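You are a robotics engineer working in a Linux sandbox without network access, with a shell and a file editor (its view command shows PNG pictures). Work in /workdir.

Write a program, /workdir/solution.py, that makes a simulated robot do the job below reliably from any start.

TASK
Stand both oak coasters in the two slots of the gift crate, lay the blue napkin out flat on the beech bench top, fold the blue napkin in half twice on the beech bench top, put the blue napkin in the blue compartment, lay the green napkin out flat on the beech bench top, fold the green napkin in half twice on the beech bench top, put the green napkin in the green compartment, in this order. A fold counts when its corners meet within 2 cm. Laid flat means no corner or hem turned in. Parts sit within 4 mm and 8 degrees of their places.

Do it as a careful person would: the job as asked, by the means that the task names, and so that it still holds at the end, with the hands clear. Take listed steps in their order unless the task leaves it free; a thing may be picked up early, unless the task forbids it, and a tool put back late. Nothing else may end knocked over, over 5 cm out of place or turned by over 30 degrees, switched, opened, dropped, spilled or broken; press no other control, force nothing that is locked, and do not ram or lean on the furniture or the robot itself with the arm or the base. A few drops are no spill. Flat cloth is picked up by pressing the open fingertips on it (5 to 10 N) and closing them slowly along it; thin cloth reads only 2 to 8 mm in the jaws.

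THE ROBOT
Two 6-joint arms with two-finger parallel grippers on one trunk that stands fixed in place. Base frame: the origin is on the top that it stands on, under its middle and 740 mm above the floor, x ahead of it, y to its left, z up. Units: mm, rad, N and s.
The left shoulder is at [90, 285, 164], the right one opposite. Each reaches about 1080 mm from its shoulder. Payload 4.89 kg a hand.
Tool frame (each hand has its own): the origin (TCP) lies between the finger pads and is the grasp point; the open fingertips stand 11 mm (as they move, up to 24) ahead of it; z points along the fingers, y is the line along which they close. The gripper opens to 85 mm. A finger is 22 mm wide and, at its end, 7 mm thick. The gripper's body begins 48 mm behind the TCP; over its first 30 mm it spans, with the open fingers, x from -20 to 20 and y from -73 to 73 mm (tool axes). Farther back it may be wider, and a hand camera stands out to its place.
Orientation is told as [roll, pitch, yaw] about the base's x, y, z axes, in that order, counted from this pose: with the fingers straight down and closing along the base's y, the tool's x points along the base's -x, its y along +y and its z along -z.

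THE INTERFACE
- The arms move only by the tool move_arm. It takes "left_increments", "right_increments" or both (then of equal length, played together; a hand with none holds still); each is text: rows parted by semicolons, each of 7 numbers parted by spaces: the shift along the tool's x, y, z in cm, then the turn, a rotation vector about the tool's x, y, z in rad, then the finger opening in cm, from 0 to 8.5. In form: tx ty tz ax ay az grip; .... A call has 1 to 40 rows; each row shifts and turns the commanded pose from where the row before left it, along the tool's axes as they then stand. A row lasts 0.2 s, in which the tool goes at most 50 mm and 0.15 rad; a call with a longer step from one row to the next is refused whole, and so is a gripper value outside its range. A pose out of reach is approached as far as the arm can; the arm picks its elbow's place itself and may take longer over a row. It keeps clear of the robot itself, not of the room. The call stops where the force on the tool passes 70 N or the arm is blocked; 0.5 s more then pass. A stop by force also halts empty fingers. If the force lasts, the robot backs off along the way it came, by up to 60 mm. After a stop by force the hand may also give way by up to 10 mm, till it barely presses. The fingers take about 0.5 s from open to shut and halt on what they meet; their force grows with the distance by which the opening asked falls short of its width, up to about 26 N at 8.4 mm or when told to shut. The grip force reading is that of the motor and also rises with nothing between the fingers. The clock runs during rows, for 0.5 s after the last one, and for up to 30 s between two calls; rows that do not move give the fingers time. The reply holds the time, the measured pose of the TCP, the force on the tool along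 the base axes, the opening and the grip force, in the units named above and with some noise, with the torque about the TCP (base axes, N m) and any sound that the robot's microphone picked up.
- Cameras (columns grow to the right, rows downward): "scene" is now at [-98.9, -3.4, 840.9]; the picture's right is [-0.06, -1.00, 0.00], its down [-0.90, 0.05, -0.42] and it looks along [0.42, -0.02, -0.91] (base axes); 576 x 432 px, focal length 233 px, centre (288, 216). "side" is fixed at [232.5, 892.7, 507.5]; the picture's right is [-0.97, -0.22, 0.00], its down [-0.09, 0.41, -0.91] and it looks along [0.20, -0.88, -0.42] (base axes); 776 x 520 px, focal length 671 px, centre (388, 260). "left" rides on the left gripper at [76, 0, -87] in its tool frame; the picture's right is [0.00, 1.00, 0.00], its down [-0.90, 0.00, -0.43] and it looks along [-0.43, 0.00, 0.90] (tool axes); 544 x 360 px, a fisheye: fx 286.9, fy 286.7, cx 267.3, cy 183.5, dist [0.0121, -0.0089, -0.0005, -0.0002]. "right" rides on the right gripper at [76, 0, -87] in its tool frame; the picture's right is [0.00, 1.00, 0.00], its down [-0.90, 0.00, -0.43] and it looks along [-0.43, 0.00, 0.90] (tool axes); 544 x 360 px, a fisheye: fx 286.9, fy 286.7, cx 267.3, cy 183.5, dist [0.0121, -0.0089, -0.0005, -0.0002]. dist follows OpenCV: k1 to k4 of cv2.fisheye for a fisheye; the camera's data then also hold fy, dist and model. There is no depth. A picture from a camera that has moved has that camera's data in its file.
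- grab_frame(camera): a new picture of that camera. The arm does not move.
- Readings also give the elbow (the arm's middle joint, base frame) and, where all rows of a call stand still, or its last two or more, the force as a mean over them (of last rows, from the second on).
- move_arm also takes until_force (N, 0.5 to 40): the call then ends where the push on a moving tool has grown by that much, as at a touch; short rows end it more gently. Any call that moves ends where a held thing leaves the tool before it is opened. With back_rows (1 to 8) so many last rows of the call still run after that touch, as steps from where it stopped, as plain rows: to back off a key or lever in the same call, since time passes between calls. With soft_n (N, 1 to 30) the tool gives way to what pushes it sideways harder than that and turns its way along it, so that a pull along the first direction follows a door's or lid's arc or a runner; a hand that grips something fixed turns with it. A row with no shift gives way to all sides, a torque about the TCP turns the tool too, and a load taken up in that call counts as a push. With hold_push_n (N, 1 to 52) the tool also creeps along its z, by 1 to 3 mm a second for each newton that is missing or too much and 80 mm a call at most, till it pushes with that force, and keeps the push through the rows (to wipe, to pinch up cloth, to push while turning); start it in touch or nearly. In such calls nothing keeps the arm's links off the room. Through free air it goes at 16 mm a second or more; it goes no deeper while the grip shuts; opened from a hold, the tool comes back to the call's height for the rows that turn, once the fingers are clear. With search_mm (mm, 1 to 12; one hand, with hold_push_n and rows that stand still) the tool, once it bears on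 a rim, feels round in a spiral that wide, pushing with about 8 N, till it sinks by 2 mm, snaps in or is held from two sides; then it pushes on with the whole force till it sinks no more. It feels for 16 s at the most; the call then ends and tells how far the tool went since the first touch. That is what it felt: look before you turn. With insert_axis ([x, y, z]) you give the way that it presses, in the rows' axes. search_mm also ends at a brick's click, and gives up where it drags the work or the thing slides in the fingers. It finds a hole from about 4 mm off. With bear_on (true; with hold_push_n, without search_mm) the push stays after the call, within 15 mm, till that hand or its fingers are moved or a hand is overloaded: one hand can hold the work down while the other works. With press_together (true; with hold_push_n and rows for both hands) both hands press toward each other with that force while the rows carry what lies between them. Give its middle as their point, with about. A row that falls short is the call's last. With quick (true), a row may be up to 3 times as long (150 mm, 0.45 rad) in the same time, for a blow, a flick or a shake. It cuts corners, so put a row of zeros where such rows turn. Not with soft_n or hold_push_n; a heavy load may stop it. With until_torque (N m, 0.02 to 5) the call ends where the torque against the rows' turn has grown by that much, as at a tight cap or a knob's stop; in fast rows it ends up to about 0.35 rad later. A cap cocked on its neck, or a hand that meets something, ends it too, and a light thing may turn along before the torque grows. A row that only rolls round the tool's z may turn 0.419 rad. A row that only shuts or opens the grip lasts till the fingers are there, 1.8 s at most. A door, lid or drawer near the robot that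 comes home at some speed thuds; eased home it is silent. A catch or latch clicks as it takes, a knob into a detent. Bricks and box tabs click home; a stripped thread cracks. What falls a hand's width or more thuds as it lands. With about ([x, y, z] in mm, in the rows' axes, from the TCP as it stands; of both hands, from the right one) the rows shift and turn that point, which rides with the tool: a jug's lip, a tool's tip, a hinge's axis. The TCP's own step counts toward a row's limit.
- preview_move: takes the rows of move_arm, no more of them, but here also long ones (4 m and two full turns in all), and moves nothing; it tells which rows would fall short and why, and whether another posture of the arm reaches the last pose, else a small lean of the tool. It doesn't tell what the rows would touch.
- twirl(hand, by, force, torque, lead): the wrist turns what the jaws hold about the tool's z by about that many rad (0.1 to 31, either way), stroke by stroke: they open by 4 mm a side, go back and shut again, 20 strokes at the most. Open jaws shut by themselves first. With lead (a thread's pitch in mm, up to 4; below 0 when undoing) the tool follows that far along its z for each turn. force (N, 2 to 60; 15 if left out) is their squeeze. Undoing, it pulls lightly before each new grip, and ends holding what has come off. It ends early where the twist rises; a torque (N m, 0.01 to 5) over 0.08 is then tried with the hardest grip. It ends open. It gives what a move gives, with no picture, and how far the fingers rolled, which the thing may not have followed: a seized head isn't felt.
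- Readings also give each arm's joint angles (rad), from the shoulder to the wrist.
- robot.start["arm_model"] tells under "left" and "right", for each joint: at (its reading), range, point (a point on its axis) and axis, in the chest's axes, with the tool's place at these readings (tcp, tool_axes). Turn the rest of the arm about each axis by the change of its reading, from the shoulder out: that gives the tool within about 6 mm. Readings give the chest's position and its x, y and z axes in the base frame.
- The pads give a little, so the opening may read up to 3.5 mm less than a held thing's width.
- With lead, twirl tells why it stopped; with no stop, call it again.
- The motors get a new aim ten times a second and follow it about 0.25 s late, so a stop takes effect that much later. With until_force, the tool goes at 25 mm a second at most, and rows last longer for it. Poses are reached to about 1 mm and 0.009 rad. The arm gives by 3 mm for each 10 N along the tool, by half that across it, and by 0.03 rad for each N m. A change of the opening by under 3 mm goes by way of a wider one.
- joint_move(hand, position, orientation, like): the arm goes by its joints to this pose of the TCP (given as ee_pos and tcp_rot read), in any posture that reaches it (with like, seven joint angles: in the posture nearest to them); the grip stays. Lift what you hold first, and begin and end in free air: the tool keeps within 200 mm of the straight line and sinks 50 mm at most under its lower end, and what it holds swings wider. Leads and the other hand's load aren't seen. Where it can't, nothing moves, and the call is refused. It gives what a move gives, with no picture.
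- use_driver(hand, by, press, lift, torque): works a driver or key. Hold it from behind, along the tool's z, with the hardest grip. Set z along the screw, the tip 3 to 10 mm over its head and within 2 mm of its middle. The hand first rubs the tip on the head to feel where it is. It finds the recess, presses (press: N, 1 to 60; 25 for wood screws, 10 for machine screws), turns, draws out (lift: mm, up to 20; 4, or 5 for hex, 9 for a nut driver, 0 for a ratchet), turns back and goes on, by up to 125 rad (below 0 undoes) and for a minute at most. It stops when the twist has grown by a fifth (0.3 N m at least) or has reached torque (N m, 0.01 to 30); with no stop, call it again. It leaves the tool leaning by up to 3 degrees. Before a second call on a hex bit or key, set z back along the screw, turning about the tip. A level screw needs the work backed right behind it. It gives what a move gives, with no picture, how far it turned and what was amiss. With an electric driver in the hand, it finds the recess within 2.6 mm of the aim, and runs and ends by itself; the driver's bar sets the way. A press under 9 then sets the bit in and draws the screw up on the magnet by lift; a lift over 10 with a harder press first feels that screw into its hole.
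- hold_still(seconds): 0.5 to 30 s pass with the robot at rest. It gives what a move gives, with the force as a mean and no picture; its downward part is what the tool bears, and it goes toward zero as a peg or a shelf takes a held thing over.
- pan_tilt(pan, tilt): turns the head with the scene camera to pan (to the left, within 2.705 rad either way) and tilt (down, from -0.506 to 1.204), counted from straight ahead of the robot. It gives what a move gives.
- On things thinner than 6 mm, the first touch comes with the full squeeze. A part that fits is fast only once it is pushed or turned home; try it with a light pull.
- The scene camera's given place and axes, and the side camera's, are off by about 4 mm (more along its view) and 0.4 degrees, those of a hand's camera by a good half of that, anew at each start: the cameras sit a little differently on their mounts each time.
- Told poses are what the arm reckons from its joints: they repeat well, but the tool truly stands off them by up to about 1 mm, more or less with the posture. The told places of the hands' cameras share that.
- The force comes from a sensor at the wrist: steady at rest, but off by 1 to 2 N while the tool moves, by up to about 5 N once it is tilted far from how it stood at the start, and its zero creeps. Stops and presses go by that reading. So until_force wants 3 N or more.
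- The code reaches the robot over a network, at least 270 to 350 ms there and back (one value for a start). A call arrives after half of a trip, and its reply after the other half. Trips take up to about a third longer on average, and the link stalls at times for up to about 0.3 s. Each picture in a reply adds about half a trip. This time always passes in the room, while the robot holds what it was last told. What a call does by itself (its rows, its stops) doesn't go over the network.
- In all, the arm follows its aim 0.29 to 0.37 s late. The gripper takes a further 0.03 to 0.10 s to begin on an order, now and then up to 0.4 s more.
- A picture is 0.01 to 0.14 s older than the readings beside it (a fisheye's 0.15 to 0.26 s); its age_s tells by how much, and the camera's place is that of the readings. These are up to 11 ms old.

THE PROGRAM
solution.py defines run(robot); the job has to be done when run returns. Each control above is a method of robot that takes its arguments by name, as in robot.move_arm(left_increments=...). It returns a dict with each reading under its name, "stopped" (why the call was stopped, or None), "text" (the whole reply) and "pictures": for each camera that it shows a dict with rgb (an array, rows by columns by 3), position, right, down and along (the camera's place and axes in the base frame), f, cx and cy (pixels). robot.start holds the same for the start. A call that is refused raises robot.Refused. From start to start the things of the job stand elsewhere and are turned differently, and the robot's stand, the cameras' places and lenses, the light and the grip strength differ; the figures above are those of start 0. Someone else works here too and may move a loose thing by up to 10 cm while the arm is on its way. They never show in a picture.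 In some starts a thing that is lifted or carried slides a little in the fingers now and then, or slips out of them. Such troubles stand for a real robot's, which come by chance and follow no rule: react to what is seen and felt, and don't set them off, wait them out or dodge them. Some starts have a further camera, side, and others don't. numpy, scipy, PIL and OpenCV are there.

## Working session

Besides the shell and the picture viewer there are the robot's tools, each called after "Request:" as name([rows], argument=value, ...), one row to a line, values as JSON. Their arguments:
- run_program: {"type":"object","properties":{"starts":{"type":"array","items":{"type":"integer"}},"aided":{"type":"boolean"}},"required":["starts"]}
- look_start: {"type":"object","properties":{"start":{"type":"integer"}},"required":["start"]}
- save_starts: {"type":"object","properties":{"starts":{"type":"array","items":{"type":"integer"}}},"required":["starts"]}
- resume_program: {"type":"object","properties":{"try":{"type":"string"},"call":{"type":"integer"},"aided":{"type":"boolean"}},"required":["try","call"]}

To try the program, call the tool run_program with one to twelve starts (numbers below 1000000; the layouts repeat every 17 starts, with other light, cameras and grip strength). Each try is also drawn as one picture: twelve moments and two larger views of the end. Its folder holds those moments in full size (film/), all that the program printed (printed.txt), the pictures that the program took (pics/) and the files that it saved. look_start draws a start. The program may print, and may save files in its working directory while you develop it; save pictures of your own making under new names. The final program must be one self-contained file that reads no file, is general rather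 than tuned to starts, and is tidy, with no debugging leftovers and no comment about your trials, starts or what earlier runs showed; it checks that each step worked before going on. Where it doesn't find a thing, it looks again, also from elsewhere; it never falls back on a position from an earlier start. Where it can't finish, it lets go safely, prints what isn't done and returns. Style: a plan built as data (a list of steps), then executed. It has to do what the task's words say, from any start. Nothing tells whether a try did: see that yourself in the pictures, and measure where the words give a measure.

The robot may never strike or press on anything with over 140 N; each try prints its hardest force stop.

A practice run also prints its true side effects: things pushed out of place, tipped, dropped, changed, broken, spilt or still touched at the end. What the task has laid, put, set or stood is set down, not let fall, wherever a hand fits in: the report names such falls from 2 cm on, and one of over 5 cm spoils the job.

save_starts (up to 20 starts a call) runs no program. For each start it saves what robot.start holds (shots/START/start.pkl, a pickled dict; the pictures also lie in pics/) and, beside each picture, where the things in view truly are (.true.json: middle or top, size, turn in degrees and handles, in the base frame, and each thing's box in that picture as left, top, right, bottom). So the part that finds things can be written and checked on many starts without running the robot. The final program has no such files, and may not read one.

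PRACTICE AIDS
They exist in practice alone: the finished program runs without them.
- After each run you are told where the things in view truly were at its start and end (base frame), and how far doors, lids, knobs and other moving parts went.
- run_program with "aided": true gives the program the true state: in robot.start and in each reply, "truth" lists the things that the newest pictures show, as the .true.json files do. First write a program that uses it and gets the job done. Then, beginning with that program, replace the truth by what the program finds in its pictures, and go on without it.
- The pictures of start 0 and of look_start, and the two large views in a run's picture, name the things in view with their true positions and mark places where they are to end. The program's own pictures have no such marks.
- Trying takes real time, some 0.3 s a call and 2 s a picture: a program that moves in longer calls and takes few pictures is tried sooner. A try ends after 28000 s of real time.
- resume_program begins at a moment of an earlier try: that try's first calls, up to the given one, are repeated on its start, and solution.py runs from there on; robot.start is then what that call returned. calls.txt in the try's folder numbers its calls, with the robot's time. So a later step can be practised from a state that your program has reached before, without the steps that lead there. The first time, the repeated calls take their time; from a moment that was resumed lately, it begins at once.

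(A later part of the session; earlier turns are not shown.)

```bash
cd /workdir; cat src/napkin.py
```

```text
from bench import *  #src
# ---------------------------------------------------------------- handling cloth

CLOTH_HOLD = 0.3  # the least opening that tells of cloth in the jaws
HEM_DEPTH = 32.0  # how far from a hem it is pinched, so that both fingers land on the cloth

# A place to pinch: the point between the fingertips, the way into the cloth, the tool's yaw and how it leans aside.
Grip = namedtuple("Grip", "point inward yaw splay", defaults=[np.zeros(2)])


def fingers_at(grip, shift, height, opening, lean=np.zeros(2)):
    """The pose with the fingertips over a grip's point plus a shift, their lowest edge at height, leaning that way."""
    axes = turned(grip.yaw)
    for way in (grip.splay, lean):
        axes = Rotation.from_rotvec(np.cross(UP, np.r_[way, 0])).as_matrix() @ axes
    height += np.abs(axes[2, :2]) @ [11, opening / 2 + 7]
    return Pose(np.r_[grip.point + shift, height] - axes[:, 2] * tip_ahead(opening), axes, opening)


def pressing_rows(poses):
    """Rows that change only the opening take seconds each; a slight shift along the fingers' edge keeps them short."""
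    return [pose.but(by=pose.axes[:, 0] * 0.6 * (i % 2)) for i, pose in enumerate(poses)]


def hem_grips(a, b):
    """Grips for both hands near the ends of the hem from a to b, which has the cloth on its left; the nearer first."""
    along = unit(b - a)
    inward, yaw = left_of(along), nearest_angle(bearing(along), 0, np.pi)
    ends = sorted([a + 20 * along + HEM_DEPTH * inward, b - 20 * along + HEM_DEPTH * inward], key=lambda end: end @ heading(yaw))
    return {hand: Grip(end, inward, yaw) for hand, end in zip(HANDS if yaw < 0 else HANDS[::-1], ends)}


class ClothMoves:
    """The ways in which the hands pick cloth up, carry it and lay it down."""

    def __init__(self, bench):
        self.bench, self.arms = bench, bench.arms

    def grips_now(self, hands, inward):
        aim = self.arms.aim
        return {hand: Grip(aim[hand].fingertips()[:2], inward, aim[hand].yaw(hand)) for hand in hands}

    def press_through(self, legs, press):
        """Goes through the legs, a row each, with the fingertips pressed on the bench."""
        self.arms.play({hand: pressing_rows([leg[hand] for leg in legs]) for hand in legs[0]}, hold_push_n=press)

    def pinch(self, grips, opening=40.0, press=7.0, level=0.0, clear=14.0, slide=0.0, lean=0.0):
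        """Presses the open fingertips on the cloth and shuts them; with slide 1, the inner one keeps its place."""
        arms = self.arms

        def at(height, gap=opening):
            return {hand: fingers_at(grip, grip.inward * slide * (opening - gap) / 2, height, gap, -grip.inward * lean)
                    for hand, grip in grips.items()}

        arms.route(at(125), at(level + 4 + clear))
        arms.move(at(level + 4), step=5, until_force=8)
        short = max(arms.aim[hand].pos[2] - pose.pos[2] for hand, pose in at(level + 4).items())
        gaps = [opening] * 7 + list(np.linspace(opening, 0, 9)) + [0, 0]
        self.press_through([at(level + 4 + short, gap) for gap in gaps], press)
        say(arms, "pinched", COLOUR[0], grips)  #dev
        arms.holding = {hand: CLOTH_HOLD for hand in grips if arms.opening(hand) > CLOTH_HOLD}
        return len(arms.holding) == len(grips)

    def unpinch(self, grips, opening=44.0, slide=0.0, level=0.0, lean=0.0):
        """Presses the fingertips down and opens them, which draws the cloth between them flat."""
        def at(gap):
            return {hand: fingers_at(grip, -grip.inward * slide * gap / 2, level + 4, gap, grip.inward * lean)
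                    for hand, grip in grips.items()}

        self.arms.holding.clear()
        self.arms.move(at(0), step=8)
        self.press_through([at(gap) for gap in [0] * 5 + list(np.linspace(0, opening, 12)) + [opening] * 2], 4)
        say(self.arms, "unpinched", COLOUR[0], grips)  #dev
        self.lift_off(grips)

    def stroke_out(self, hand, grip, reach):
        """Pins the cloth with one finger and sweeps the other one out over a corner that is turned in."""
        self.arms.route({hand: fingers_at(grip, 0, 130, 0), OTHER[hand]: parked(OTHER[hand])}, {hand: fingers_at(grip, 0, 25, 0)})
        self.unpinch({hand: grip}, reach, slide=1.0, lean=VAR["ear_lean"])

    def lift_off(self, hands):
        aim = self.arms.aim
        self.arms.move({hand: aim[hand].but(by=15 * UP) for hand in hands}, step=5)
        self.arms.route({hand: aim[hand].but(z=130) for hand in hands})

    def stretch(self, left, right):
        """Presses a hand on each of two opposite hems and draws them apart till the cloth between lies smooth."""
        out, slack = unit(left - right), max(SIDE - length(left - right), 0)
        cramped = [max(290 - length(point - ARM_BASE[hand]), 0) for hand, point in zip(HANDS, (left, right))]
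        lean = out * (cramped[1] - cramped[0]) / 220
        grips = {"left": Grip(left - 4 * out, -out, bearing(-out), lean),
                 "right": Grip(right + 4 * out, out, bearing(out), lean)}

        def at(gone, height):
            return {hand: fingers_at(grip, -grip.inward * gone, height, 50) for hand, grip in grips.items()}

        self.arms.route(at(0, 110), at(0, 25))
        self.arms.move(at(0, 4), step=7)
        self.press_through([at(part * (slack / 2 + 5), 4) for part in np.clip(np.arange(-5, 10) / 7, 0, 1)], 5)
        self.lift_off(HANDS)

    def release(self, hands, way):
        """Lets go, and strokes the cloth that stood in the jaws down along way with the trailing finger."""
        grips = self.grips_now(hands, -way)

        def at(gone, height, gap):
            return {hand: fingers_at(grip, way * gone, height, gap) for hand, grip in grips.items()}

        self.arms.holding.clear()
        self.arms.move(at(1, 8, 12), at(2, 8, 24), at(4, 7, 32), at(14, 5, 32), at(35, 4, 32), at(33, 30, 32), step=9)
        self.arms.route(at(10, 110, 50))

    def draw_taut(self, most):
        """Moves the hands apart till the cloth between them pulls."""
        aim = self.arms.aim
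        out = unit((aim["left"].pos - aim["right"].pos) * [1, 1, 0])
        self.arms.move({hand: aim[hand].but(by=out * OUTWARD[hand] * most / 2) for hand in HANDS}, step=3, until_force=3)
        say(self.arms, "taut", COLOUR[0])  #dev

    def hang(self, holder):
        """Holds the napkin up in front of the other hand."""
        arms, taker = self.arms, OTHER[holder]
        middle = mid_yaw(holder, hang_pose(holder).pos)
        high = hang_pose(holder, np.clip(arms.aim[holder].yaw(holder), middle - 2.7, middle + 2.7))
        arms.route({holder: arms.aim[holder].but(z=380)}, {holder: high, taker: halfway(taker)}, {taker: lookout(taker)})

    def scan(self, holder, colour):
        """Turns the hanging napkin before the other hand's camera; gives the points of its body."""
        arms, taker = self.arms, OTHER[holder]
        first = arms.aim[holder].yaw(holder)
        way = 1.0 if first < mid_yaw(holder, arms.aim[holder].pos) else -1.0
        shots = []
        for k in range(6):
            arms.route({holder: hang_pose(holder, first + way * k * np.pi / 6)})
            view, hold = self.bench.look(taker), arms.measured(holder)
            shots.append((view, silhouette(view, self.bench.backdrops[taker], colour),
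                          hold.pos - TIP * UP, hold.yaw(holder)))
        return carve(shots)

    def take_hem(self, holder, body, face):
        """The other hand takes the hanging napkin by a hem, on the side that brings this face of it underneath."""
        arms, taker, bite = self.arms, OTHER[holder], 25.0
        low = body[:, 2].min()
        tip = body[body[:, 2] < low + 6]
        tip = tip[np.linalg.norm(tip - tip[tip[:, 2].argmin()], axis=1) < 25].mean(0)[:2]

        def layer(rise):
            flat = body[np.abs(body[:, 2] - low - rise) < 4.5, :2]
            return flat[np.linalg.norm(flat - tip, axis=1) < 1.2 * rise + 15]

        rise = float(np.clip(-low - 205, 50, 80))
        cut, spine = layer(rise), tip * (1 + rise / low)
        if not len(cut) or not len(layer(40)):
            return False
        look = lookout(taker)
        ahead, axis = heading(look.yaw(taker)), fit_line(layer(40))[1]
        middle, now = mid_yaw(holder, arms.aim[holder].pos), arms.aim[holder].yaw(holder)
        options = []
        for out in (axis, -axis):
            reach = (cut - spine) @ out
            edge = cut[reach > reach.max() - bite].mean(0)
            edge += out * (reach.max() - 4 - (edge - spine) @ out)
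            yaw = nearest_angle(bearing(-ahead) - bearing(out), middle)
            cost = abs(yaw - now) * 4 - min(reach.max(), 65) - 100 * OUTWARD[taker] * cross(out, face)
            cost += 1000 * (abs(yaw - middle) > 2.9)
            options.append((cost, yaw, edge - out * bite))
        _, yaw, spot = min(options, key=lambda option: option[0])
        log("take: length %.0f" % -low, "tip", tip, "spot", spot, "costs", [round(o[0]) for o in options], "cross %.2f" % cross(axis, face))  #dev
        hold = hang_pose(holder, yaw)
        target = hold.fingertips() + spin(yaw) @ np.r_[spot, low + rise]
        grip = Pose(target - look.axes[:, 2] * (TIP - 4), look.axes, OPEN)
        ready = grip.but(by=-np.r_[ahead, 0] * ((grip.pos - look.pos)[:2] @ ahead))
        arms.route({holder: hold, taker: ready})
        arms.route({taker: grip}, step=25)
        arms.move({taker: grip.but(grip=0)})
        say(arms, "taken", COLOUR[0])  #dev
        if arms.opening(taker) > CLOTH_HOLD:
            arms.holding[taker] = CLOTH_HOLD
        else:
            arms.route({taker: look})
        return taker in arms.holding

    def spread_and_lay(self, holder):
        """Brings both hands level, draws the napkin taut and drags it on to the bench, toward the robot."""
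        arms, taker, way = self.arms, OTHER[holder], heading(np.pi)
        span = length(arms.aim[holder].fingertips() - arms.aim[taker].fingertips()) - 30
        places = {hand: [372, 20 * OUTWARD[holder] + span / 2 * OUTWARD[hand], 320] for hand in HANDS}
        yaws = {taker: -np.pi / 2 * OUTWARD[taker]}
        swung = arms.aim[holder].yaw(holder) + yaws[taker] - lookout(taker).yaw(taker)
        middle = mid_yaw(holder, places[holder])
        yaws[holder] = np.clip(swung, middle - 2.5, middle + 2.5)
        arms.route({hand: Pose(places[hand], turned(yaws[hand]), 0) for hand in HANDS}, step=35, turn=0.12)
        self.draw_taut(90)
        grips = self.grips_now(HANDS, -way)

        def at(gone, height):
            return {hand: fingers_at(grip, way * gone, height, 0) for hand, grip in grips.items()}

        arms.route(at(0, 225), step=35)
        arms.move(at(12, 200), at(65, 180), at(210, 35), at(235, 8), step=18)
        self.release(HANDS, way)
        return way

    def lay_by_hem(self, grips):
        """Lifts the napkin by the hem that is pinched and drags it on to the bench, along the crate."""
        arms = self.arms
        near, far = grips.values()
        middle, half = (near.point + far.point) / 2, length(far.point - near.point) / 2 - 4
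        way = np.array([0.0, np.sign(cross(near.inward, heading(near.yaw)))])
        goal = np.array([WORK_SPOT[0] - 3, -160 * way[1]])

        def swung(part, z):
            frame = Place(middle + (goal - middle) * part ** np.array([0.6, 2.0]), near.yaw * (1 - part))
            return {hand: Pose([*frame.at([x, 0]), z], turned(frame.yaw), 0) for hand, x in zip(grips, (-half, half))}

        arms.route(swung(0, 250), step=35)
        arms.move(*[swung(part, 265) for part in ramp(max(abs(near.yaw) / 0.13, length(goal - middle) / 25, 7))])
        self.draw_taut(30)
        taut = self.grips_now(HANDS, -way)

        def at(gone, height):
            return {hand: fingers_at(grip, way * gone, height, 0) for hand, grip in taut.items()}

        arms.move(at(0, 223), at(30, 203), at(110, 173), at(280, 40), at(298, 30), at(288, 4), step=16)
        say(arms, "down", COLOUR[0])  #dev
        self.unpinch(self.grips_now(HANDS, -way), slide=1.0)
        return way

    def drape(self, grips, path, level, lean):
        """Lays what hangs from the grips down along a path of (way gone, height, share of the lean); lets go."""
        def at(gone, height, share=1.0, gap=0.0):
            return {hand: fingers_at(grip, grip.inward * gone, level + height, gap, grip.inward * lean * share)
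                    for hand, grip in grips.items()}

        self.arms.route(at(*path[0]), step=20)
        say(self.arms, "lifted", COLOUR[0], grips)  #dev
        self.arms.move(*[at(*point) for point in path[1:]], at(0, 4.5), step=12)
        say(self.arms, "down", COLOUR[0], grips)  #dev
        self.arms.holding.clear()
        self.arms.move(at(1, 4, gap=12), at(3, 4, gap=24), at(3 + 40 * lean, 30, gap=28), step=8)
        self.arms.route(at(3 + 55 * lean, 125, 0, 40))

    def halve(self, grips, end):
        """Lifts the line that halves the napkin and lays both halves down together, with that line at end."""
        self.arms.route({hand: fingers_at(grip, 0, 135, 0) for hand, grip in grips.items()}, step=20)
        ends = {hand: grip._replace(point=grip.point + grip.inward * ((end - grip.point) @ grip.inward))
                for hand, grip in grips.items()}
        self.drape(ends, [(-205, 140, 0), (-195, 114, 0), (-110, 88, 0.33), (-30, 25, 1)], 0.0, 0.5)

    def lay_free_half(self, grips, end):
        """Lifts the halved napkin by the pinched end and lays its other half down, the free end about at x = end."""
        near = sum(grip.point for grip in grips.values()) / 2
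        frame = Place(near, bearing(grips["left"].inward))
        turn = Place([end, 0], 0)
        square = {hand: Grip(turn.at(frame.local(grip.point) * [1, 0.98]), heading(0), grip.yaw - frame.yaw,
                             frame.local(near + grip.splay)) for hand, grip in grips.items()}

        def at(grips, gone, height):
            return {hand: fingers_at(grip, grip.inward * gone, height, 0) for hand, grip in grips.items()}

        self.arms.move(at(grips, 22, 25), at(grips, 45, 110), step=14)
        tell(self.arms, "raised", ["left"])  #dev
        self.arms.route(at(square, -70, 232), step=22)
        tell(self.arms, "hanging")  #dev
        self.arms.move(*[at(square, *point) for point in VAR["path"]], step=14)
        tell(self.arms, "half laid")  #dev
        return square

    def close_fold(self, grips):
        """Brings the end that is held down on the half that lies and draws its pleat flat."""
        def at(back, height):
            return {hand: fingers_at(grip, grip.inward * back, height, 0) for hand, grip in grips.items()}

        self.arms.move(*[at(*point) for point in VAR["land"]], step=10)
        tell(self.arms, "landed", ["left"])  #dev
        self.unpinch(grips, VAR["open2"] + 4, slide=1.0, level=5.0)

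    def set_down(self):
        """Lays whatever cloth is still held on the bench, with one hand."""
        arms = self.arms
        aloft = [hand for hand in arms.holding if arms.aim[hand].pos[2] > 70]
< truncated lines 282-302 >
... once it may have moved
        self.handled = False
        self.held_side = np.zeros(2)  # the side by which it was last laid down is a fold more often than a hem
        self.hem_lays = 0  # since it was last shaken out
        self.stretched = False  # since it was last laid down
        self.strokes = 0  # since it was last laid down
        self.misses = []  # places where a pinch caught nothing

    def look_at(self, spot):
        """The patch of its colour that is nearest to a spot, seen from above that spot."""
        hand = "left" if spot[1] > -130 else "right"
        place = np.minimum(spot + [42, 0], [560, np.inf])
        place = ARM_BASE[hand] + unit(place - ARM_BASE[hand]) * max(length(place - ARM_BASE[hand]), 300)
        self.arms.route({hand: Pose([*place, 300], turned(0, 0.15), OPEN), OTHER[hand]: parked(OTHER[hand])})
        view = self.bench.look(hand)
        mask = colour_mask(view, self.colour, zoom=2)
        view.blank(mask, self.bench.compartment(self.colour), (COMPARTMENT + 4,) * 2, [RIM_TOP], zoom=2)
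        found = [outline for outline in patches(view, mask, self.colour, 3.0)
                 if 60 < outline.middle[0] < 720 and abs(outline.middle[1] - self.bench.crate.middle[1]) < 600
                 and min(length(outline.middle - base) for base in ARM_BASE.values()) > 170]
        return max(found, key=lambda outline: outline.depth(spot), default=None)

    def look_round(self, spot):
        for _ in range(3):
            outline = self.look_at(spot)
            if outline is None or length(outline.middle - spot) < 50:
                break
            spot = outline.middle
        return outline

    def find(self):
        beside = np.array([0, 280 * OUTWARD[self.side]])
        outline = self.look_round(WORK_SPOT if self.handled else self.bench.crate.at(beside))
        if outline is None:
            crate = self.bench.look_at_crate()
            outline = self.bench.contents(self.colour)
            for spot in (crate.at(beside), WORK_SPOT, crate.middle, crate.at(-beside)):
                outline = outline or self.look_round(spot)
        if outline is None:
            raise Trouble(f"the {self.colour} napkin is not to be seen")
        return outline

    def seen(self):
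        if self.outline is None:
            COLOUR[0] = self.colour + " napkin"  #dev
            self.outline = self.find()
            q = self.outline.quad()  #dev
            say(self.arms, "seen area %.2f quad %s sides %s dents %s" % (self.outline.area / SIDE ** 2, q.round().astype(int).tolist(), side_lengths(q).round(), self.outline.dents(q).round()), COLOUR[0], [])  #dev
        return self.outline

    def take_in_hand(self):
        """The outline to work by, which is out of date from then on."""
        outline, self.outline = self.seen(), None
        return outline

    def have_room(self, grips, opening=40.0):
        return all(self.bench.has_room(hand, grip.point, grip.yaw, opening) for hand, grip in grips.items())

    def pinch(self, grips, **options):
        """Pinches with each hand, or else smooths the pleats out again."""
        if not self.moves.pinch(grips, **options):
            self.misses += [grip.point for grip in grips.values()]
            self.moves.unpinch(grips)
            raise Trouble("the pinch did not catch the cloth")
        self.handled, self.stretched, self.strokes, self.misses = True, False, 0, []

    def missed_near(self, point):
        return sum(length(point - miss) < 20 for miss in self.misses)

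    # laying it out

    def best_tip(self, outline):
        """The hand and the grip for the most corner-like tip of the outline, or else for any part of the cloth."""
        places = [(corner.doubt + rank, corner.tip + corner.inward * inset, corner.inward, bearing(corner.inward) + turn)
                  for corner in outline.corners() for rank, inset, turn in ((0, VAR["inset"], np.pi / 2), (0.7, 22, 0))]
        for corner in outline.corners() if VAR["hem_tip"] else []:
            for way in (1, -1):
                a, along, rough = fit_line(outline.stretch(corner.index + 14 * way - 11, corner.index + 14 * way + 11))
                point = a + along * ((corner.tip - a) @ along + way * VAR["hem_tip"]) + 13 * left_of(along)
                places.append((corner.doubt + rough / 3 - 1, point, left_of(along), bearing(along)))
        inside = grid(*[np.arange(low, high, 15.0) for low, high in zip(outline.points.min(0), outline.points.max(0))])
        places += [(30 - outline.depth(point) / 5, point, unit(outline.middle - point), self.bench.crate.yaw + turn)
                   for point in inside.reshape(-1, 2) if outline.depth(point) > 6 for turn in (0, np.pi / 2)]
        options = []
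        for cost, point, inward, across in places:
            for hand in HANDS:
                middle = mid_yaw(hand, point)
                for yaw in nearest_angle(across + np.array([0, np.pi]), middle):
                    worry = 10 * self.missed_near(point) + abs(yaw - middle) / 20 - OUTWARD[hand] * point[1] / 1000
                    options.append((cost + worry, hand, Grip(point, inward, yaw)))
        for _, hand, grip in sorted(options, key=lambda option: option[0]):
            if OUTWARD[hand] * grip.point[1] > -160 and self.have_room({hand: grip}):
                log("tip %.1f" % _, hand, grip.point, "yaw %.2f" % grip.yaw)  #dev
                return hand, grip
        raise Trouble(f"there is no room to pinch the {self.colour} napkin")

    def best_hem(self, outline, square):
        """Grips for the stretch of the outline that is most surely a free hem; None if none is sure enough."""
        if square:
            corners = outline.quad()
            hems = [((dent + abs(SIDE - length(b - a)) / 2) / 5, a, b)
                    for dent, (a, b) in zip(outline.dents(corners), sides(corners))]
        else:
            hems = outline.hems()
        options = []
        for doubt, a, b in hems:
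            grips = hem_grips(a, b)
            doubt += (3 if square else 12) * max(cross(self.held_side, unit(b - a)) - 0.5, 0)
            doubt += 4 * sum(self.missed_near(grip.point) for grip in grips.values())
            if doubt < 7.5 and self.have_room(grips):
                options.append((doubt, grips))
        log("hems", [(round(float(d), 1), [g.point.round().tolist() for g in gs.values()]) for d, gs in sorted(options, key=lambda o: o[0])[:2]], "square" * int(square), "lays", self.hem_lays)  #dev
        return min(options, key=lambda option: option[0])[1] if options else None

    def shake_out(self, outline):
        """Hangs the napkin up by a tip, takes a hem with the other hand and lays it down spread between the two."""
        holder, grip = self.best_tip(outline)
        self.arms.route({OTHER[holder]: parked(OTHER[holder])})
        self.pinch({holder: grip}, level=2.0, clear=60.0)
        self.hem_lays = 0
        self.moves.hang(holder)
        upper_face = heading(bearing(grip.inward) - grip.yaw)
        for _ in range(3):
            body = self.moves.scan(holder, self.colour)
            if len(body) and self.moves.take_hem(holder, body, upper_face):
                self.held_side = self.moves.spread_and_lay(holder)
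                return
        raise Trouble("the second hand did not catch the hanging napkin")

    def smooth(self, corners):
        far_left, near_left, near_right, far_right = facing(corners, heading(np.pi / 2))
        self.stretched = True
        for part in (0.16, 0.84):
            self.moves.stretch(near_left + (far_left - near_left) * part, near_right + (far_right - near_right) * part)

    def stroke_corner(self, corner, inward, dent):
        depth = float(np.clip(2 * dent + 20, 45, 95))
        point, reach = corner + inward * depth, min(depth, OPEN)
        self.strokes += 1
        for hand in HANDS if point[1] > 0 else HANDS[::-1]:
            yaw = nearest_angle(bearing(inward) + np.pi / 2, mid_yaw(hand, point), np.pi)
            if self.bench.has_room(hand, point - inward * reach / 2, yaw, reach):
                log("STROKE", hand, corner, "dent %.0f" % dent)  #dev
                return self.moves.stroke_out(hand, Grip(point, inward, yaw), reach)

    def open_up(self):
        """One round of laying out: smoothing it, laying it by a hem if one lies free, or else shaking it out."""
        outline = self.take_in_hand()
        corners = outline.quad()
        spans = side_lengths(corners)
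        square = outline.area > 0.76 * SIDE ** 2 and spans.min() > SIDE - 65 and spans.max() < SIDE + 20
        if square and self.hem_lays and self.is_squarely_placed(corners):
            if not self.stretched:
                log("SMOOTH")  #dev
                return self.smooth(corners)
            worst = min(corners, key=outline.depth)
            if outline.depth(worst) < -7 and self.strokes < 3:
                return self.stroke_corner(worst, unit(corners.mean(0) - worst), -outline.depth(worst))
        grips = self.best_hem(outline, square) if self.hem_lays < 3 else None
        if grips is None:
            return self.shake_out(outline)
        self.pinch(grips)
        self.hem_lays += 1
        self.held_side = self.moves.lay_by_hem(grips)

    def is_squarely_placed(self, corners):
        grips = self.first_fold(corners)
        return abs(grips["left"].yaw) < 0.3 and abs(corners.mean(0)[1]) < 90 and self.have_room(grips)

    def is_flat(self):
        outline = self.seen()
        corners = outline.quad()
        spans = side_lengths(corners)
        return (self.stretched and spans.min() > SIDE - 13 and spans.max() < SIDE + 12
                and outline.dents(corners).max() < 8 and self.is_squarely_placed(corners))

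    # folding it

    @staticmethod
    def first_fold(corners):
        """Grips on the line that halves the flat napkin from near to far."""
        a, b, c, d = facing(corners, heading(np.pi / 2))
        near, far = (b + c) / 2, (a + d) / 2
        along = unit(far - near)
        way, yaw = -left_of(along), bearing(along)
        near, far = near - way * VAR["offset"] / 2, far - way * VAR["offset"] / 2
        return {"left": Grip(near + 22 * along, way, yaw), "right": Grip(far - 22 * along, way, yaw)}

    @staticmethod
    def end_grips(corner, inward, width, depth):
        """Grips for both hands, side by side, on an end of the halved napkin; its open corner is on the left."""
        along = left_of(inward)
        return {"left": Grip(corner + depth * inward - VAR["side"] * along, inward, bearing(-along), VAR["splay"][0] * along),
                "right": Grip(corner + depth * inward - (width - 22) * along, inward, bearing(along), -VAR["splay"][1] * along)}

    def fold_once(self):
        grips = self.first_fold(self.take_in_hand().quad())
        self.pinch(grips)
        self.moves.halve(grips, np.array([WORK_SPOT[0], -42.0]))

    def free_end(self, end):
        """The open corner of the half that has been laid down, and the way from there into the cloth."""
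        view = self.bench.look("left")
        outline = max(patches(view, colour_mask(view, self.colour, zoom=2), self.colour, 3.0),
                      key=lambda outline: outline.depth([end + 40, 20]), default=None)
        if outline is not None:
            x, y = outline.points[np.abs(outline.points - [end, 0]).max(1) < 110].T
            hem = np.c_[x, y][(np.abs(y) < 40) & (x < x[np.abs(y) < 40].min(initial=end) + 25)]
            side = np.c_[x, y][(y > 30) & (np.abs(x - np.median(hem[:, 0]) - 42) < 26)]
            if min(len(hem), len(side)) > 12:
                (a, along, _), (b, inward, _) = fit_line(hem[hem[:, 1].argsort()]), fit_line(side[side[:, 0].argsort()])
                log("free end", meeting(a, along, b, inward), "%.1f %.1f deg" % (np.degrees(bearing(-left_of(along))), np.degrees(bearing(inward))))  #dev
                return meeting(a, along, b, inward), unit(inward - 2 * left_of(along))
        raise Trouble("the napkin's free end is not to be seen")

    def fold_again(self):
        _, _, corner, other = facing(self.take_in_hand().quad(), heading(0))
        width, opening = length(corner - other), VAR["open2"]
        grips = self.end_grips(corner, left_of(unit(other - corner)), width, VAR["flap"] + opening / 2)
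        log("near corner", corner, "width %.0f" % width)  #dev
        self.pinch(grips, opening=opening, press=VAR["press2"], level=2.0, slide=1.0)
        tell(self.arms, "gripped", ["left"])  #dev
        self.moves.lay_free_half(grips, 185.0)
        self.moves.close_fold(self.end_grips(*self.free_end(185.0), width, VAR["flap"] + opening))

    def is_halved(self):
        outline = self.seen()
        corners = facing(outline.quad(), heading(-np.pi / 2))
        excess = side_lengths(corners) - np.tile([SIDE, SIDE / 2 - 2], 2)
        return excess.min() > -10 and excess.max() < 11 and outline.dents(corners).max() < 12

    def is_quartered(self):
        outline = self.seen()
        corners = outline.quad()
        excess = side_lengths(corners) - SIDE / 2
        return excess.min() > -8 and excess.max() < 10 and outline.dents(corners).max() < 10

    # putting it away

    def stow(self):
        """Takes the folded napkin by the middle of its last fold and lays it into its compartment."""
        arms, hand, home, bite = self.arms, self.side, self.bench.compartment(self.colour), VAR["bite"]
        right, left, _, _ = facing(self.take_in_hand().quad(), heading(0))
        inward, way, opening = left_of(unit(left - right)), heading(home.yaw), bite + 12
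        yaw = -OUTWARD[hand] * np.pi / 2
        grip = Grip((left + right) / 2 + (bite - opening / 2) * inward + VAR["toward"] * unit(left - right), inward, bearing(-inward) + yaw)
        end = Grip(home.at([64 - bite, VAR["toward"]]), way, home.yaw + yaw)
        arms.route({OTHER[hand]: parked(OTHER[hand])})
        self.pinch({hand: grip}, opening=opening, press=VAR["press3"], level=-1.0, clear=25.0, slide=1.0, lean=VAR["scoop"])
        tell(arms, "regripped", [hand])  #dev
        arms.move(*[{hand: fingers_at(grip, inward * (opening / 2 + back), height, 0, -inward * VAR["scoop"] * share)}
                    for back, height, share in ((3, 22, 1), (25, 70, 0.5), (60, 125, 0))], step=12)
        tell(arms, "carried", [hand])  #dev
        self.moves.drape({hand: end}, VAR["into"], FLOOR_TOP + 4, 0.2)

    def is_stowed(self):
        """Whether it lies in its compartment, still as small as a napkin that is folded twice."""
        self.bench.look_at_crate()
        self.outline, contents = None, self.bench.contents(self.colour)
        if contents: say(self.arms, "contents area %.0f box %s at %s" % (contents.area, side_lengths(contents.box()).round(), self.bench.compartment(self.colour).local(contents.middle).round()), COLOUR[0], [])  #dev
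        return contents is not None and contents.area > 6000 and side_lengths(contents.box()).max() < 175
```

```bash
cd /workdir; sed -n 278,305p src/napkin.py; cat src/motion.py; cat src/plan.py; cat src/dev.py
```

```text
    def set_down(self):
        """Lays whatever cloth is still held on the bench, with one hand."""
        arms = self.arms
        aloft = [hand for hand in arms.holding if arms.aim[hand].pos[2] > 70]
        holder = max(aloft, key=lambda hand: arms.aim[hand].pos[2], default=None)
        arms.holding = {holder: CLOTH_HOLD} if holder else {}
        if holder:
            arms.park([OTHER[holder]])
            way = np.array([0.0, OUTWARD[holder]])
            grip = Grip(np.array([WORK_SPOT[0], 0.0]), -way, 0.0)
            arms.route({holder: arms.aim[holder].but(z=max(arms.aim[holder].pos[2], 380))},
                       {holder: fingers_at(grip, -140 * way, 355, 0)})
            arms.move(*[{holder: fingers_at(grip, way * y, z, 0)} for y, z in ((-120, 270), (120, 8))], step=20)
            self.release([holder], way)


# ---------------------------------------------------------------- the napkins

class Napkin:
    """One napkin on its way from a heap to its compartment."""

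    def __init__(self, moves, colour):
        self.moves, self.bench, self.arms, self.colour = moves, moves.bench, moves.arms, colour
        self.side = "left" if COMPARTMENT_Y[colour] > 0 else "right"
        self.outline = None  # as last seen; None once it may have moved
        self.handled = False
        self.held_side = np.zeros(2)  # the side by which it was last laid down is a fold more often than a hem
        self.hem_lays = 0  # since it was last shaken out
from geo import *  #src
# ---------------------------------------------------------------- moving the arms

HANDS = ("left", "right")
OUTWARD = {"left": 1.0, "right": -1.0}
OTHER = {"left": "right", "right": "left"}
ARM_BASE = {hand: np.array([60.0, 420.0 * OUTWARD[hand]]) for hand in HANDS}
FINGERS_DOWN = np.diag([-1.0, 1.0, -1.0])
OPEN = 85.0
TIP = 24.0  # how far the shut fingertips stand ahead of the TCP


def turned(yaw=0.0, pitch=0.0, roll=0.0):
    """Tool axes for an orientation as the robot tells it."""
    return Rotation.from_euler("xyz", [roll, pitch, yaw]).as_matrix() @ FINGERS_DOWN


def turn_between(a, b):
    return Rotation.from_matrix(a.T @ b).as_rotvec()


def tip_ahead(opening):
    """How far the fingertips stand ahead of the TCP."""
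    return np.sqrt(56.8 ** 2 - (opening / 2 - 5.4) ** 2) - 32.0


def mid_yaw(hand, pos):
    """The yaw at which the last wrist joint is in the middle of its range, with the tool upright at pos."""
    reach = np.asarray(pos)[:2] - ARM_BASE[hand]
    return bearing(reach) + OUTWARD[hand] * np.arcsin(min(127.0 / length(reach), 1.0))


def ramp(rows):
    """Parts of a way, for a move that speeds up and slows down and needs so many rows at full speed."""
    speeds = np.ones(int(np.ceil(rows)) + 1)
    speeds[[0, -1]] = 0.5
    return np.cumsum(speeds) / speeds.sum()


class Pose:
    """A tool pose with a finger opening."""

    def __init__(self, pos, axes, grip):
        self.pos, self.axes, self.grip = np.array(pos, float), axes, float(grip)

    def but(self, by=0.0, z=None, axes=None, grip=None):
        new = Pose(self.pos + by, self.axes if axes is None else axes, self.grip if grip is None else grip)
        if z is not None:
            new.pos[2] = z
        return new

    def spun(self, angle):
        return self.but(axes=spin(angle) @ self.axes)

    def toward(self, other, part):
        turn = Rotation.from_rotvec(turn_between(self.axes, other.axes) * part).as_matrix()
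        return Pose(self.pos + (other.pos - self.pos) * part, self.axes @ turn,
                    self.grip + (other.grip - self.grip) * part)

    def yaw(self, hand):
        """The yaw, unwrapped to lie within the range of that hand's wrist."""
        return nearest_angle(bearing(-self.axes[:, 0]), mid_yaw(hand, self.pos))

    def fingertips(self):
        return self.pos + self.axes[:, 2] * tip_ahead(self.grip)


def parked(hand):
    return Pose([330, 290 * OUTWARD[hand], 300], turned(-0.8 * OUTWARD[hand]), OPEN)


def halfway(hand):
    """A pose between an upright tool and one that looks across to the other hand."""
    return Pose([330, 150 * OUTWARD[hand], 310], turned(-1.08 * OUTWARD[hand], -0.5), OPEN)


def rows_text(start, poses):
    rows = []
    for pose in poses:
        shift = start.axes.T @ (pose.pos - start.pos) / 10
        values = [*shift, *turn_between(start.axes, pose.axes), np.clip(pose.grip, 0, OPEN) / 10]
        rows.append(" ".join(f"{value:.5f}" for value in values))
        start = pose
    return ";".join(rows)


def straight_tracks(start, goals, step, turn):
    """Even rows from the start poses to the goals."""
    count = int(np.ceil(max(max(length(goal.pos - start[hand].pos) / step, 1e-6,
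                                length(turn_between(start[hand].axes, goal.axes)) / turn)
                            for hand, goal in goals.items())))
    return {hand: [start[hand].toward(goal, (i + 1) / count) for i in range(count)] for hand, goal in goals.items()}


def gentle_tracks(start, goals, step, turn):
    """Rows that begin and end slowly and turn each wrist the way round that its range allows."""
    ways, count = {}, 2
    for hand, goal in goals.items():
        swing = goal.yaw(hand) - start[hand].yaw(hand)
        unswung = goal.spun(-swing)
        ways[hand] = (unswung, swing)
        angle = np.hypot(swing, length(turn_between(start[hand].axes, unswung.axes)))
        count = max(count, length(goal.pos - start[hand].pos) / step, angle / turn)
    return {hand: [start[hand].toward(unswung, part).spun(swing * part) for part in ramp(count)]
            for hand, (unswung, swing) in ways.items()}


class Arms:
    """Both arms, moved by absolute poses. A leg is a dict that gives a pose for each hand that moves."""

    def __init__(self, robot):
        self.robot, self.reply = robot, robot.start
        self.aim = {hand: self.measured(hand) for hand in HANDS}
        self.holding = {}  # for each hand that holds something, the opening below which it has lost it

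    def opening(self, hand):
        return self.reply[hand + "_opening"]

    def measured(self, hand):
        roll, pitch, yaw = self.reply[hand + "_tcp_rot"]
        return Pose(self.reply[hand + "_ee_pos"], turned(yaw, pitch, roll), min(self.opening(hand), OPEN))

    def play(self, tracks, **options):
        """Sends one pose a row for each hand named; tells whether a touch that was watched for ended it."""
        count = len(next(iter(tracks.values())))
        for first in range(0, count, 40):
            part = {hand: track[first:first + 40] for hand, track in tracks.items()}
            texts = {hand + "_increments": rows_text(self.aim[hand], part[hand]) for hand in part}
            self.reply = self.robot.move_arm(**texts, **options)
            stop = self.reply["stopped"]
            for hand in part:
                aim, now = part[hand][-1], self.measured(hand)
                astray = length(now.pos - aim.pos) > 8 or length(turn_between(now.axes, aim.axes)) > 0.05
                if astray and not stop and "hold_push_n" not in options: log("ASTRAY", hand, aim.pos, now.pos, self.reply["text"][:200])  #dev
                self.aim[hand] = now.but(grip=aim.grip) if stop or astray or "hold_push_n" in options else aim
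            if stop and "until_force" not in options: log("STOP", stop)  #dev
            self.check_holds()
            if stop and "left the tool" in stop:
                done = first + int(re.search(r"\d+|$", stop).group() or 1)
                rest = [{hand: track[i] for hand, track in tracks.items()} for i in range(done, count)]
                return bool(rest) and self.move(*rest, **options)
            if stop and "until_force" not in options:
                raise Trouble(stop)
            if stop:
                return True
        return False

    def check_holds(self):
        lost = [hand for hand, least in self.holding.items() if self.opening(hand) < least]
        for hand in lost:
            del self.holding[hand]
        if lost:
            raise Trouble(f"the {lost[0]} hand lost its hold")

    def follow(self, legs, make_tracks, step, turn, options):
        hands = [hand for hand in HANDS if any(hand in leg for leg in legs)]
        last, tracks = dict(self.aim), {hand: [] for hand in hands}
        for leg in legs:
            part = make_tracks(last, {hand: leg.get(hand, last[hand]) for hand in hands}, step, turn)
            for hand in hands:
                tracks[hand] += part[hand]
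                last[hand] = part[hand][-1]
        return self.play(tracks, **options)

    def move(self, *legs, step=45.0, turn=0.14, **options):
        """Goes through the legs at an even pace of at most step mm a row."""
        return self.follow(legs, straight_tracks, step, turn, options)

    def route(self, *legs, step=45.0, turn=0.14, **options):
        """Goes through the legs and slows down at the end of each."""
        return self.follow(legs, gentle_tracks, step, turn, options)

    def park(self, hands=HANDS):
        """Opens these hands a little, lifts them clear and takes them aside."""
        eased = {hand: self.aim[hand].but(grip=max(self.opening(hand), 18)) for hand in hands}
        lifted = {hand: pose.but(z=max(pose.pos[2], 220)) for hand, pose in eased.items()}
        upright = {hand: halfway(hand) for hand in hands if self.aim[hand].axes[2, 2] > -0.8}
        self.route(eased, lifted, upright, {hand: parked(hand) for hand in hands})
from coasters import *  #src
from napkin import *  #src
# ---------------------------------------------------------------- the plan

# act is repeated until done tells so, at most tries times. Should ready no longer hold, the plan goes back by so many steps.
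Step = namedtuple("Step", "text act done tries ready back", defaults=[lambda: True, 0])


def make_plan(bench, coasters, moves):
    plan = [Step("find the crate", bench.check_camera, lambda: bench.camera_checked, 3)]
    for name, slot in (("right", -SLOT_Y), ("left", SLOT_Y)):
        plan.append(Step(f"stand a coaster in the {name} slot",
                         partial(coasters.stand, slot), partial(coasters.stands_in, slot), 5))
    plan.append(Step("look the bench over", bench.note_backgrounds, lambda: len(bench.backdrops) == len(HANDS), 3))
    for colour in ("blue", "green"):
        napkin, name = Napkin(moves, colour), f"the {colour} napkin"
        plan += [Step(f"lay {name} out flat", napkin.open_up, napkin.is_flat, 30),
                 Step(f"fold {name} in half", napkin.fold_once, napkin.is_halved, 8, napkin.is_flat, 1),
                 Step(f"fold {name} in half again", napkin.fold_again, napkin.is_quartered, 10, napkin.is_halved, 2),
                 Step(f"put {name} in its compartment", napkin.stow, napkin.is_stowed, 6, napkin.is_quartered, 3)]
    return plan


def let_go(arms, coasters, moves):
    """Sets down whatever is still held and takes both hands aside."""
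    for _ in range(3):
        try:
            coasters.put_back()
            moves.set_down()
            return arms.park()
        except (Trouble, arms.robot.Refused) as trouble:
            print("While letting go:", trouble)
            log("LETGO", trouble)  #dev


def run(robot):
    arms = Arms(robot)
    bench = Bench(arms)
    coasters, moves = Coasters(bench), ClothMoves(bench)
    plan = make_plan(bench, coasters, moves)
    index, tries_left = 0, [step.tries for step in plan]
    index = dev_start(arms, bench, plan)  #dev
    while index < len(plan):
        step = plan[index]
        if arms.reply["t"] > VAR["limit"]: break  #dev
        try:
            if step.done():
                log("DONE", step.text, "t", arms.reply["t"], "call", CALLS[0])  #dev
                index += 1
            elif tries_left[index] <= 0:
                break
            elif not step.ready():
                log("BACK from", step.text, "call", CALLS[0])  #dev
                index -= step.back
            else:
                log("ACT", step.text, "t", arms.reply["t"], "call", CALLS[0])  #dev
                step.act()
                tries_left[index] -= 1
        except (Trouble, robot.Refused) as trouble:
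            print(f"Trouble at '{step.text}': {trouble}")  #final
            log("TROUBLE", step.text, trouble)  #dev
            let_go(arms, coasters, moves)
            tries_left[index] -= 1
            if tries_left[index] < 0:
                break
    let_go(arms, coasters, moves)
    print("Not done: " + "; ".join(step.text for step in plan[index:]) if index < len(plan) else "All done.")
    log("END", index, "t", arms.reply["t"])  #dev
# ---- development helpers (not part of the final program)
import os, time, json, inspect, traceback
from PIL import Image
np.set_printoptions(precision=1, suppress=True, linewidth=250)
NS, CALLS, COLOUR, VAR = [0], [0], ["blue napkin"], {}
def log(*a):
    with open("log.txt", "a") as f: print(*a, file=f)
def things(reply, name): return [t for t in reply.get("truth") or [] if t["name"] == name]
def truth(arms, name):
    return [(np.array(t["own_corners"]).astype(int).tolist(), t["lies_open"], t["top_z"]) if "own_corners" in t else (t["centre"], t.get("yaw"), t.get("tilt")) for t in things(LAST[0] or arms.reply, name)]
LAST = [None]
def say(arms, tag, name, hands=("left", "right")):
    r = arms.reply
    s = " ".join("%s %s o%.1f f%s" % (h[0].upper(), np.round(r[h + "_ee_pos"]).astype(int).tolist(), r[h + "_opening"], np.round(r[h + "_wrist_force"]).astype(int).tolist()) for h in hands)
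    log(tag, "t", r["t"], s, "TRUE", str(truth(arms, name)).replace(" ", ""))
def snap(arms, cam):
    q = arms.robot.grab_frame(camera=cam)
    NS[0] += 1
    os.makedirs("snaps", exist_ok=True)
    base = "snaps/%03d_%s_%s" % (NS[0], inspect.stack()[2].function.replace("_", ""), cam)
    p = q["pictures"][cam]
    Image.fromarray(p["rgb"]).save(base + ".png")
    d = {k: (v.tolist() if hasattr(v, "tolist") else v) for k, v in p.items() if k != "rgb"}
    d["truth"] = q.get("truth"); d["t"] = arms.reply["t"]; d["call"] = CALLS[0]; d["colour"] = COLOUR[0]
    json.dump(d, open(base + ".json", "w"))
    return View(p)
def start_no(): return int(os.getcwd().split("start")[-1].split("_")[0])
class Counting:
    def __init__(self, robot): self._r = robot
    def __getattr__(self, k):
        f = getattr(self._r, k)
        if k not in ("move_arm", "grab_frame", "pan_tilt", "hold_still"): return f
        def g(**kw):
            CALLS[0] += 1
            LAST[0] = f(**kw)
            return LAST[0]
        return g
def shot(arms, tag, cams=("left", "right")):
    for cam in cams:
        q = arms.robot.grab_frame(camera=cam); NS[0] += 1
        base = "snaps/%03d_%s_%s" % (NS[0], tag.replace(" ", ""), cam); p = q["pictures"][cam]
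        os.makedirs("snaps", exist_ok=True); Image.fromarray(p["rgb"]).save(base + ".png")
        d = {k: (v.tolist() if hasattr(v, "tolist") else v) for k, v in p.items() if k != "rgb"}
        d["truth"] = q.get("truth"); d["t"] = arms.reply["t"]; d["call"] = CALLS[0]; d["colour"] = COLOUR[0]
        json.dump(d, open(base + ".json", "w"))
ORDER = [[0, 1, 2, 3]]
def tell(arms, tag, cams=()):
    if VAR.get("shots"): shot(arms, tag, cams)
    t = things(LAST[0] or {}, COLOUR[0])
    c = np.array(t[0]["own_corners"], float)[ORDER[0]] if t else np.zeros((4, 3))
    log("T", tag, str(c.round().astype(int).tolist()).replace(" ", ""), "gap %.0f" % max(length(p - q) for p in c for q in c), "open %.1f %.1f" % (arms.opening("left"), arms.opening("right")))
```

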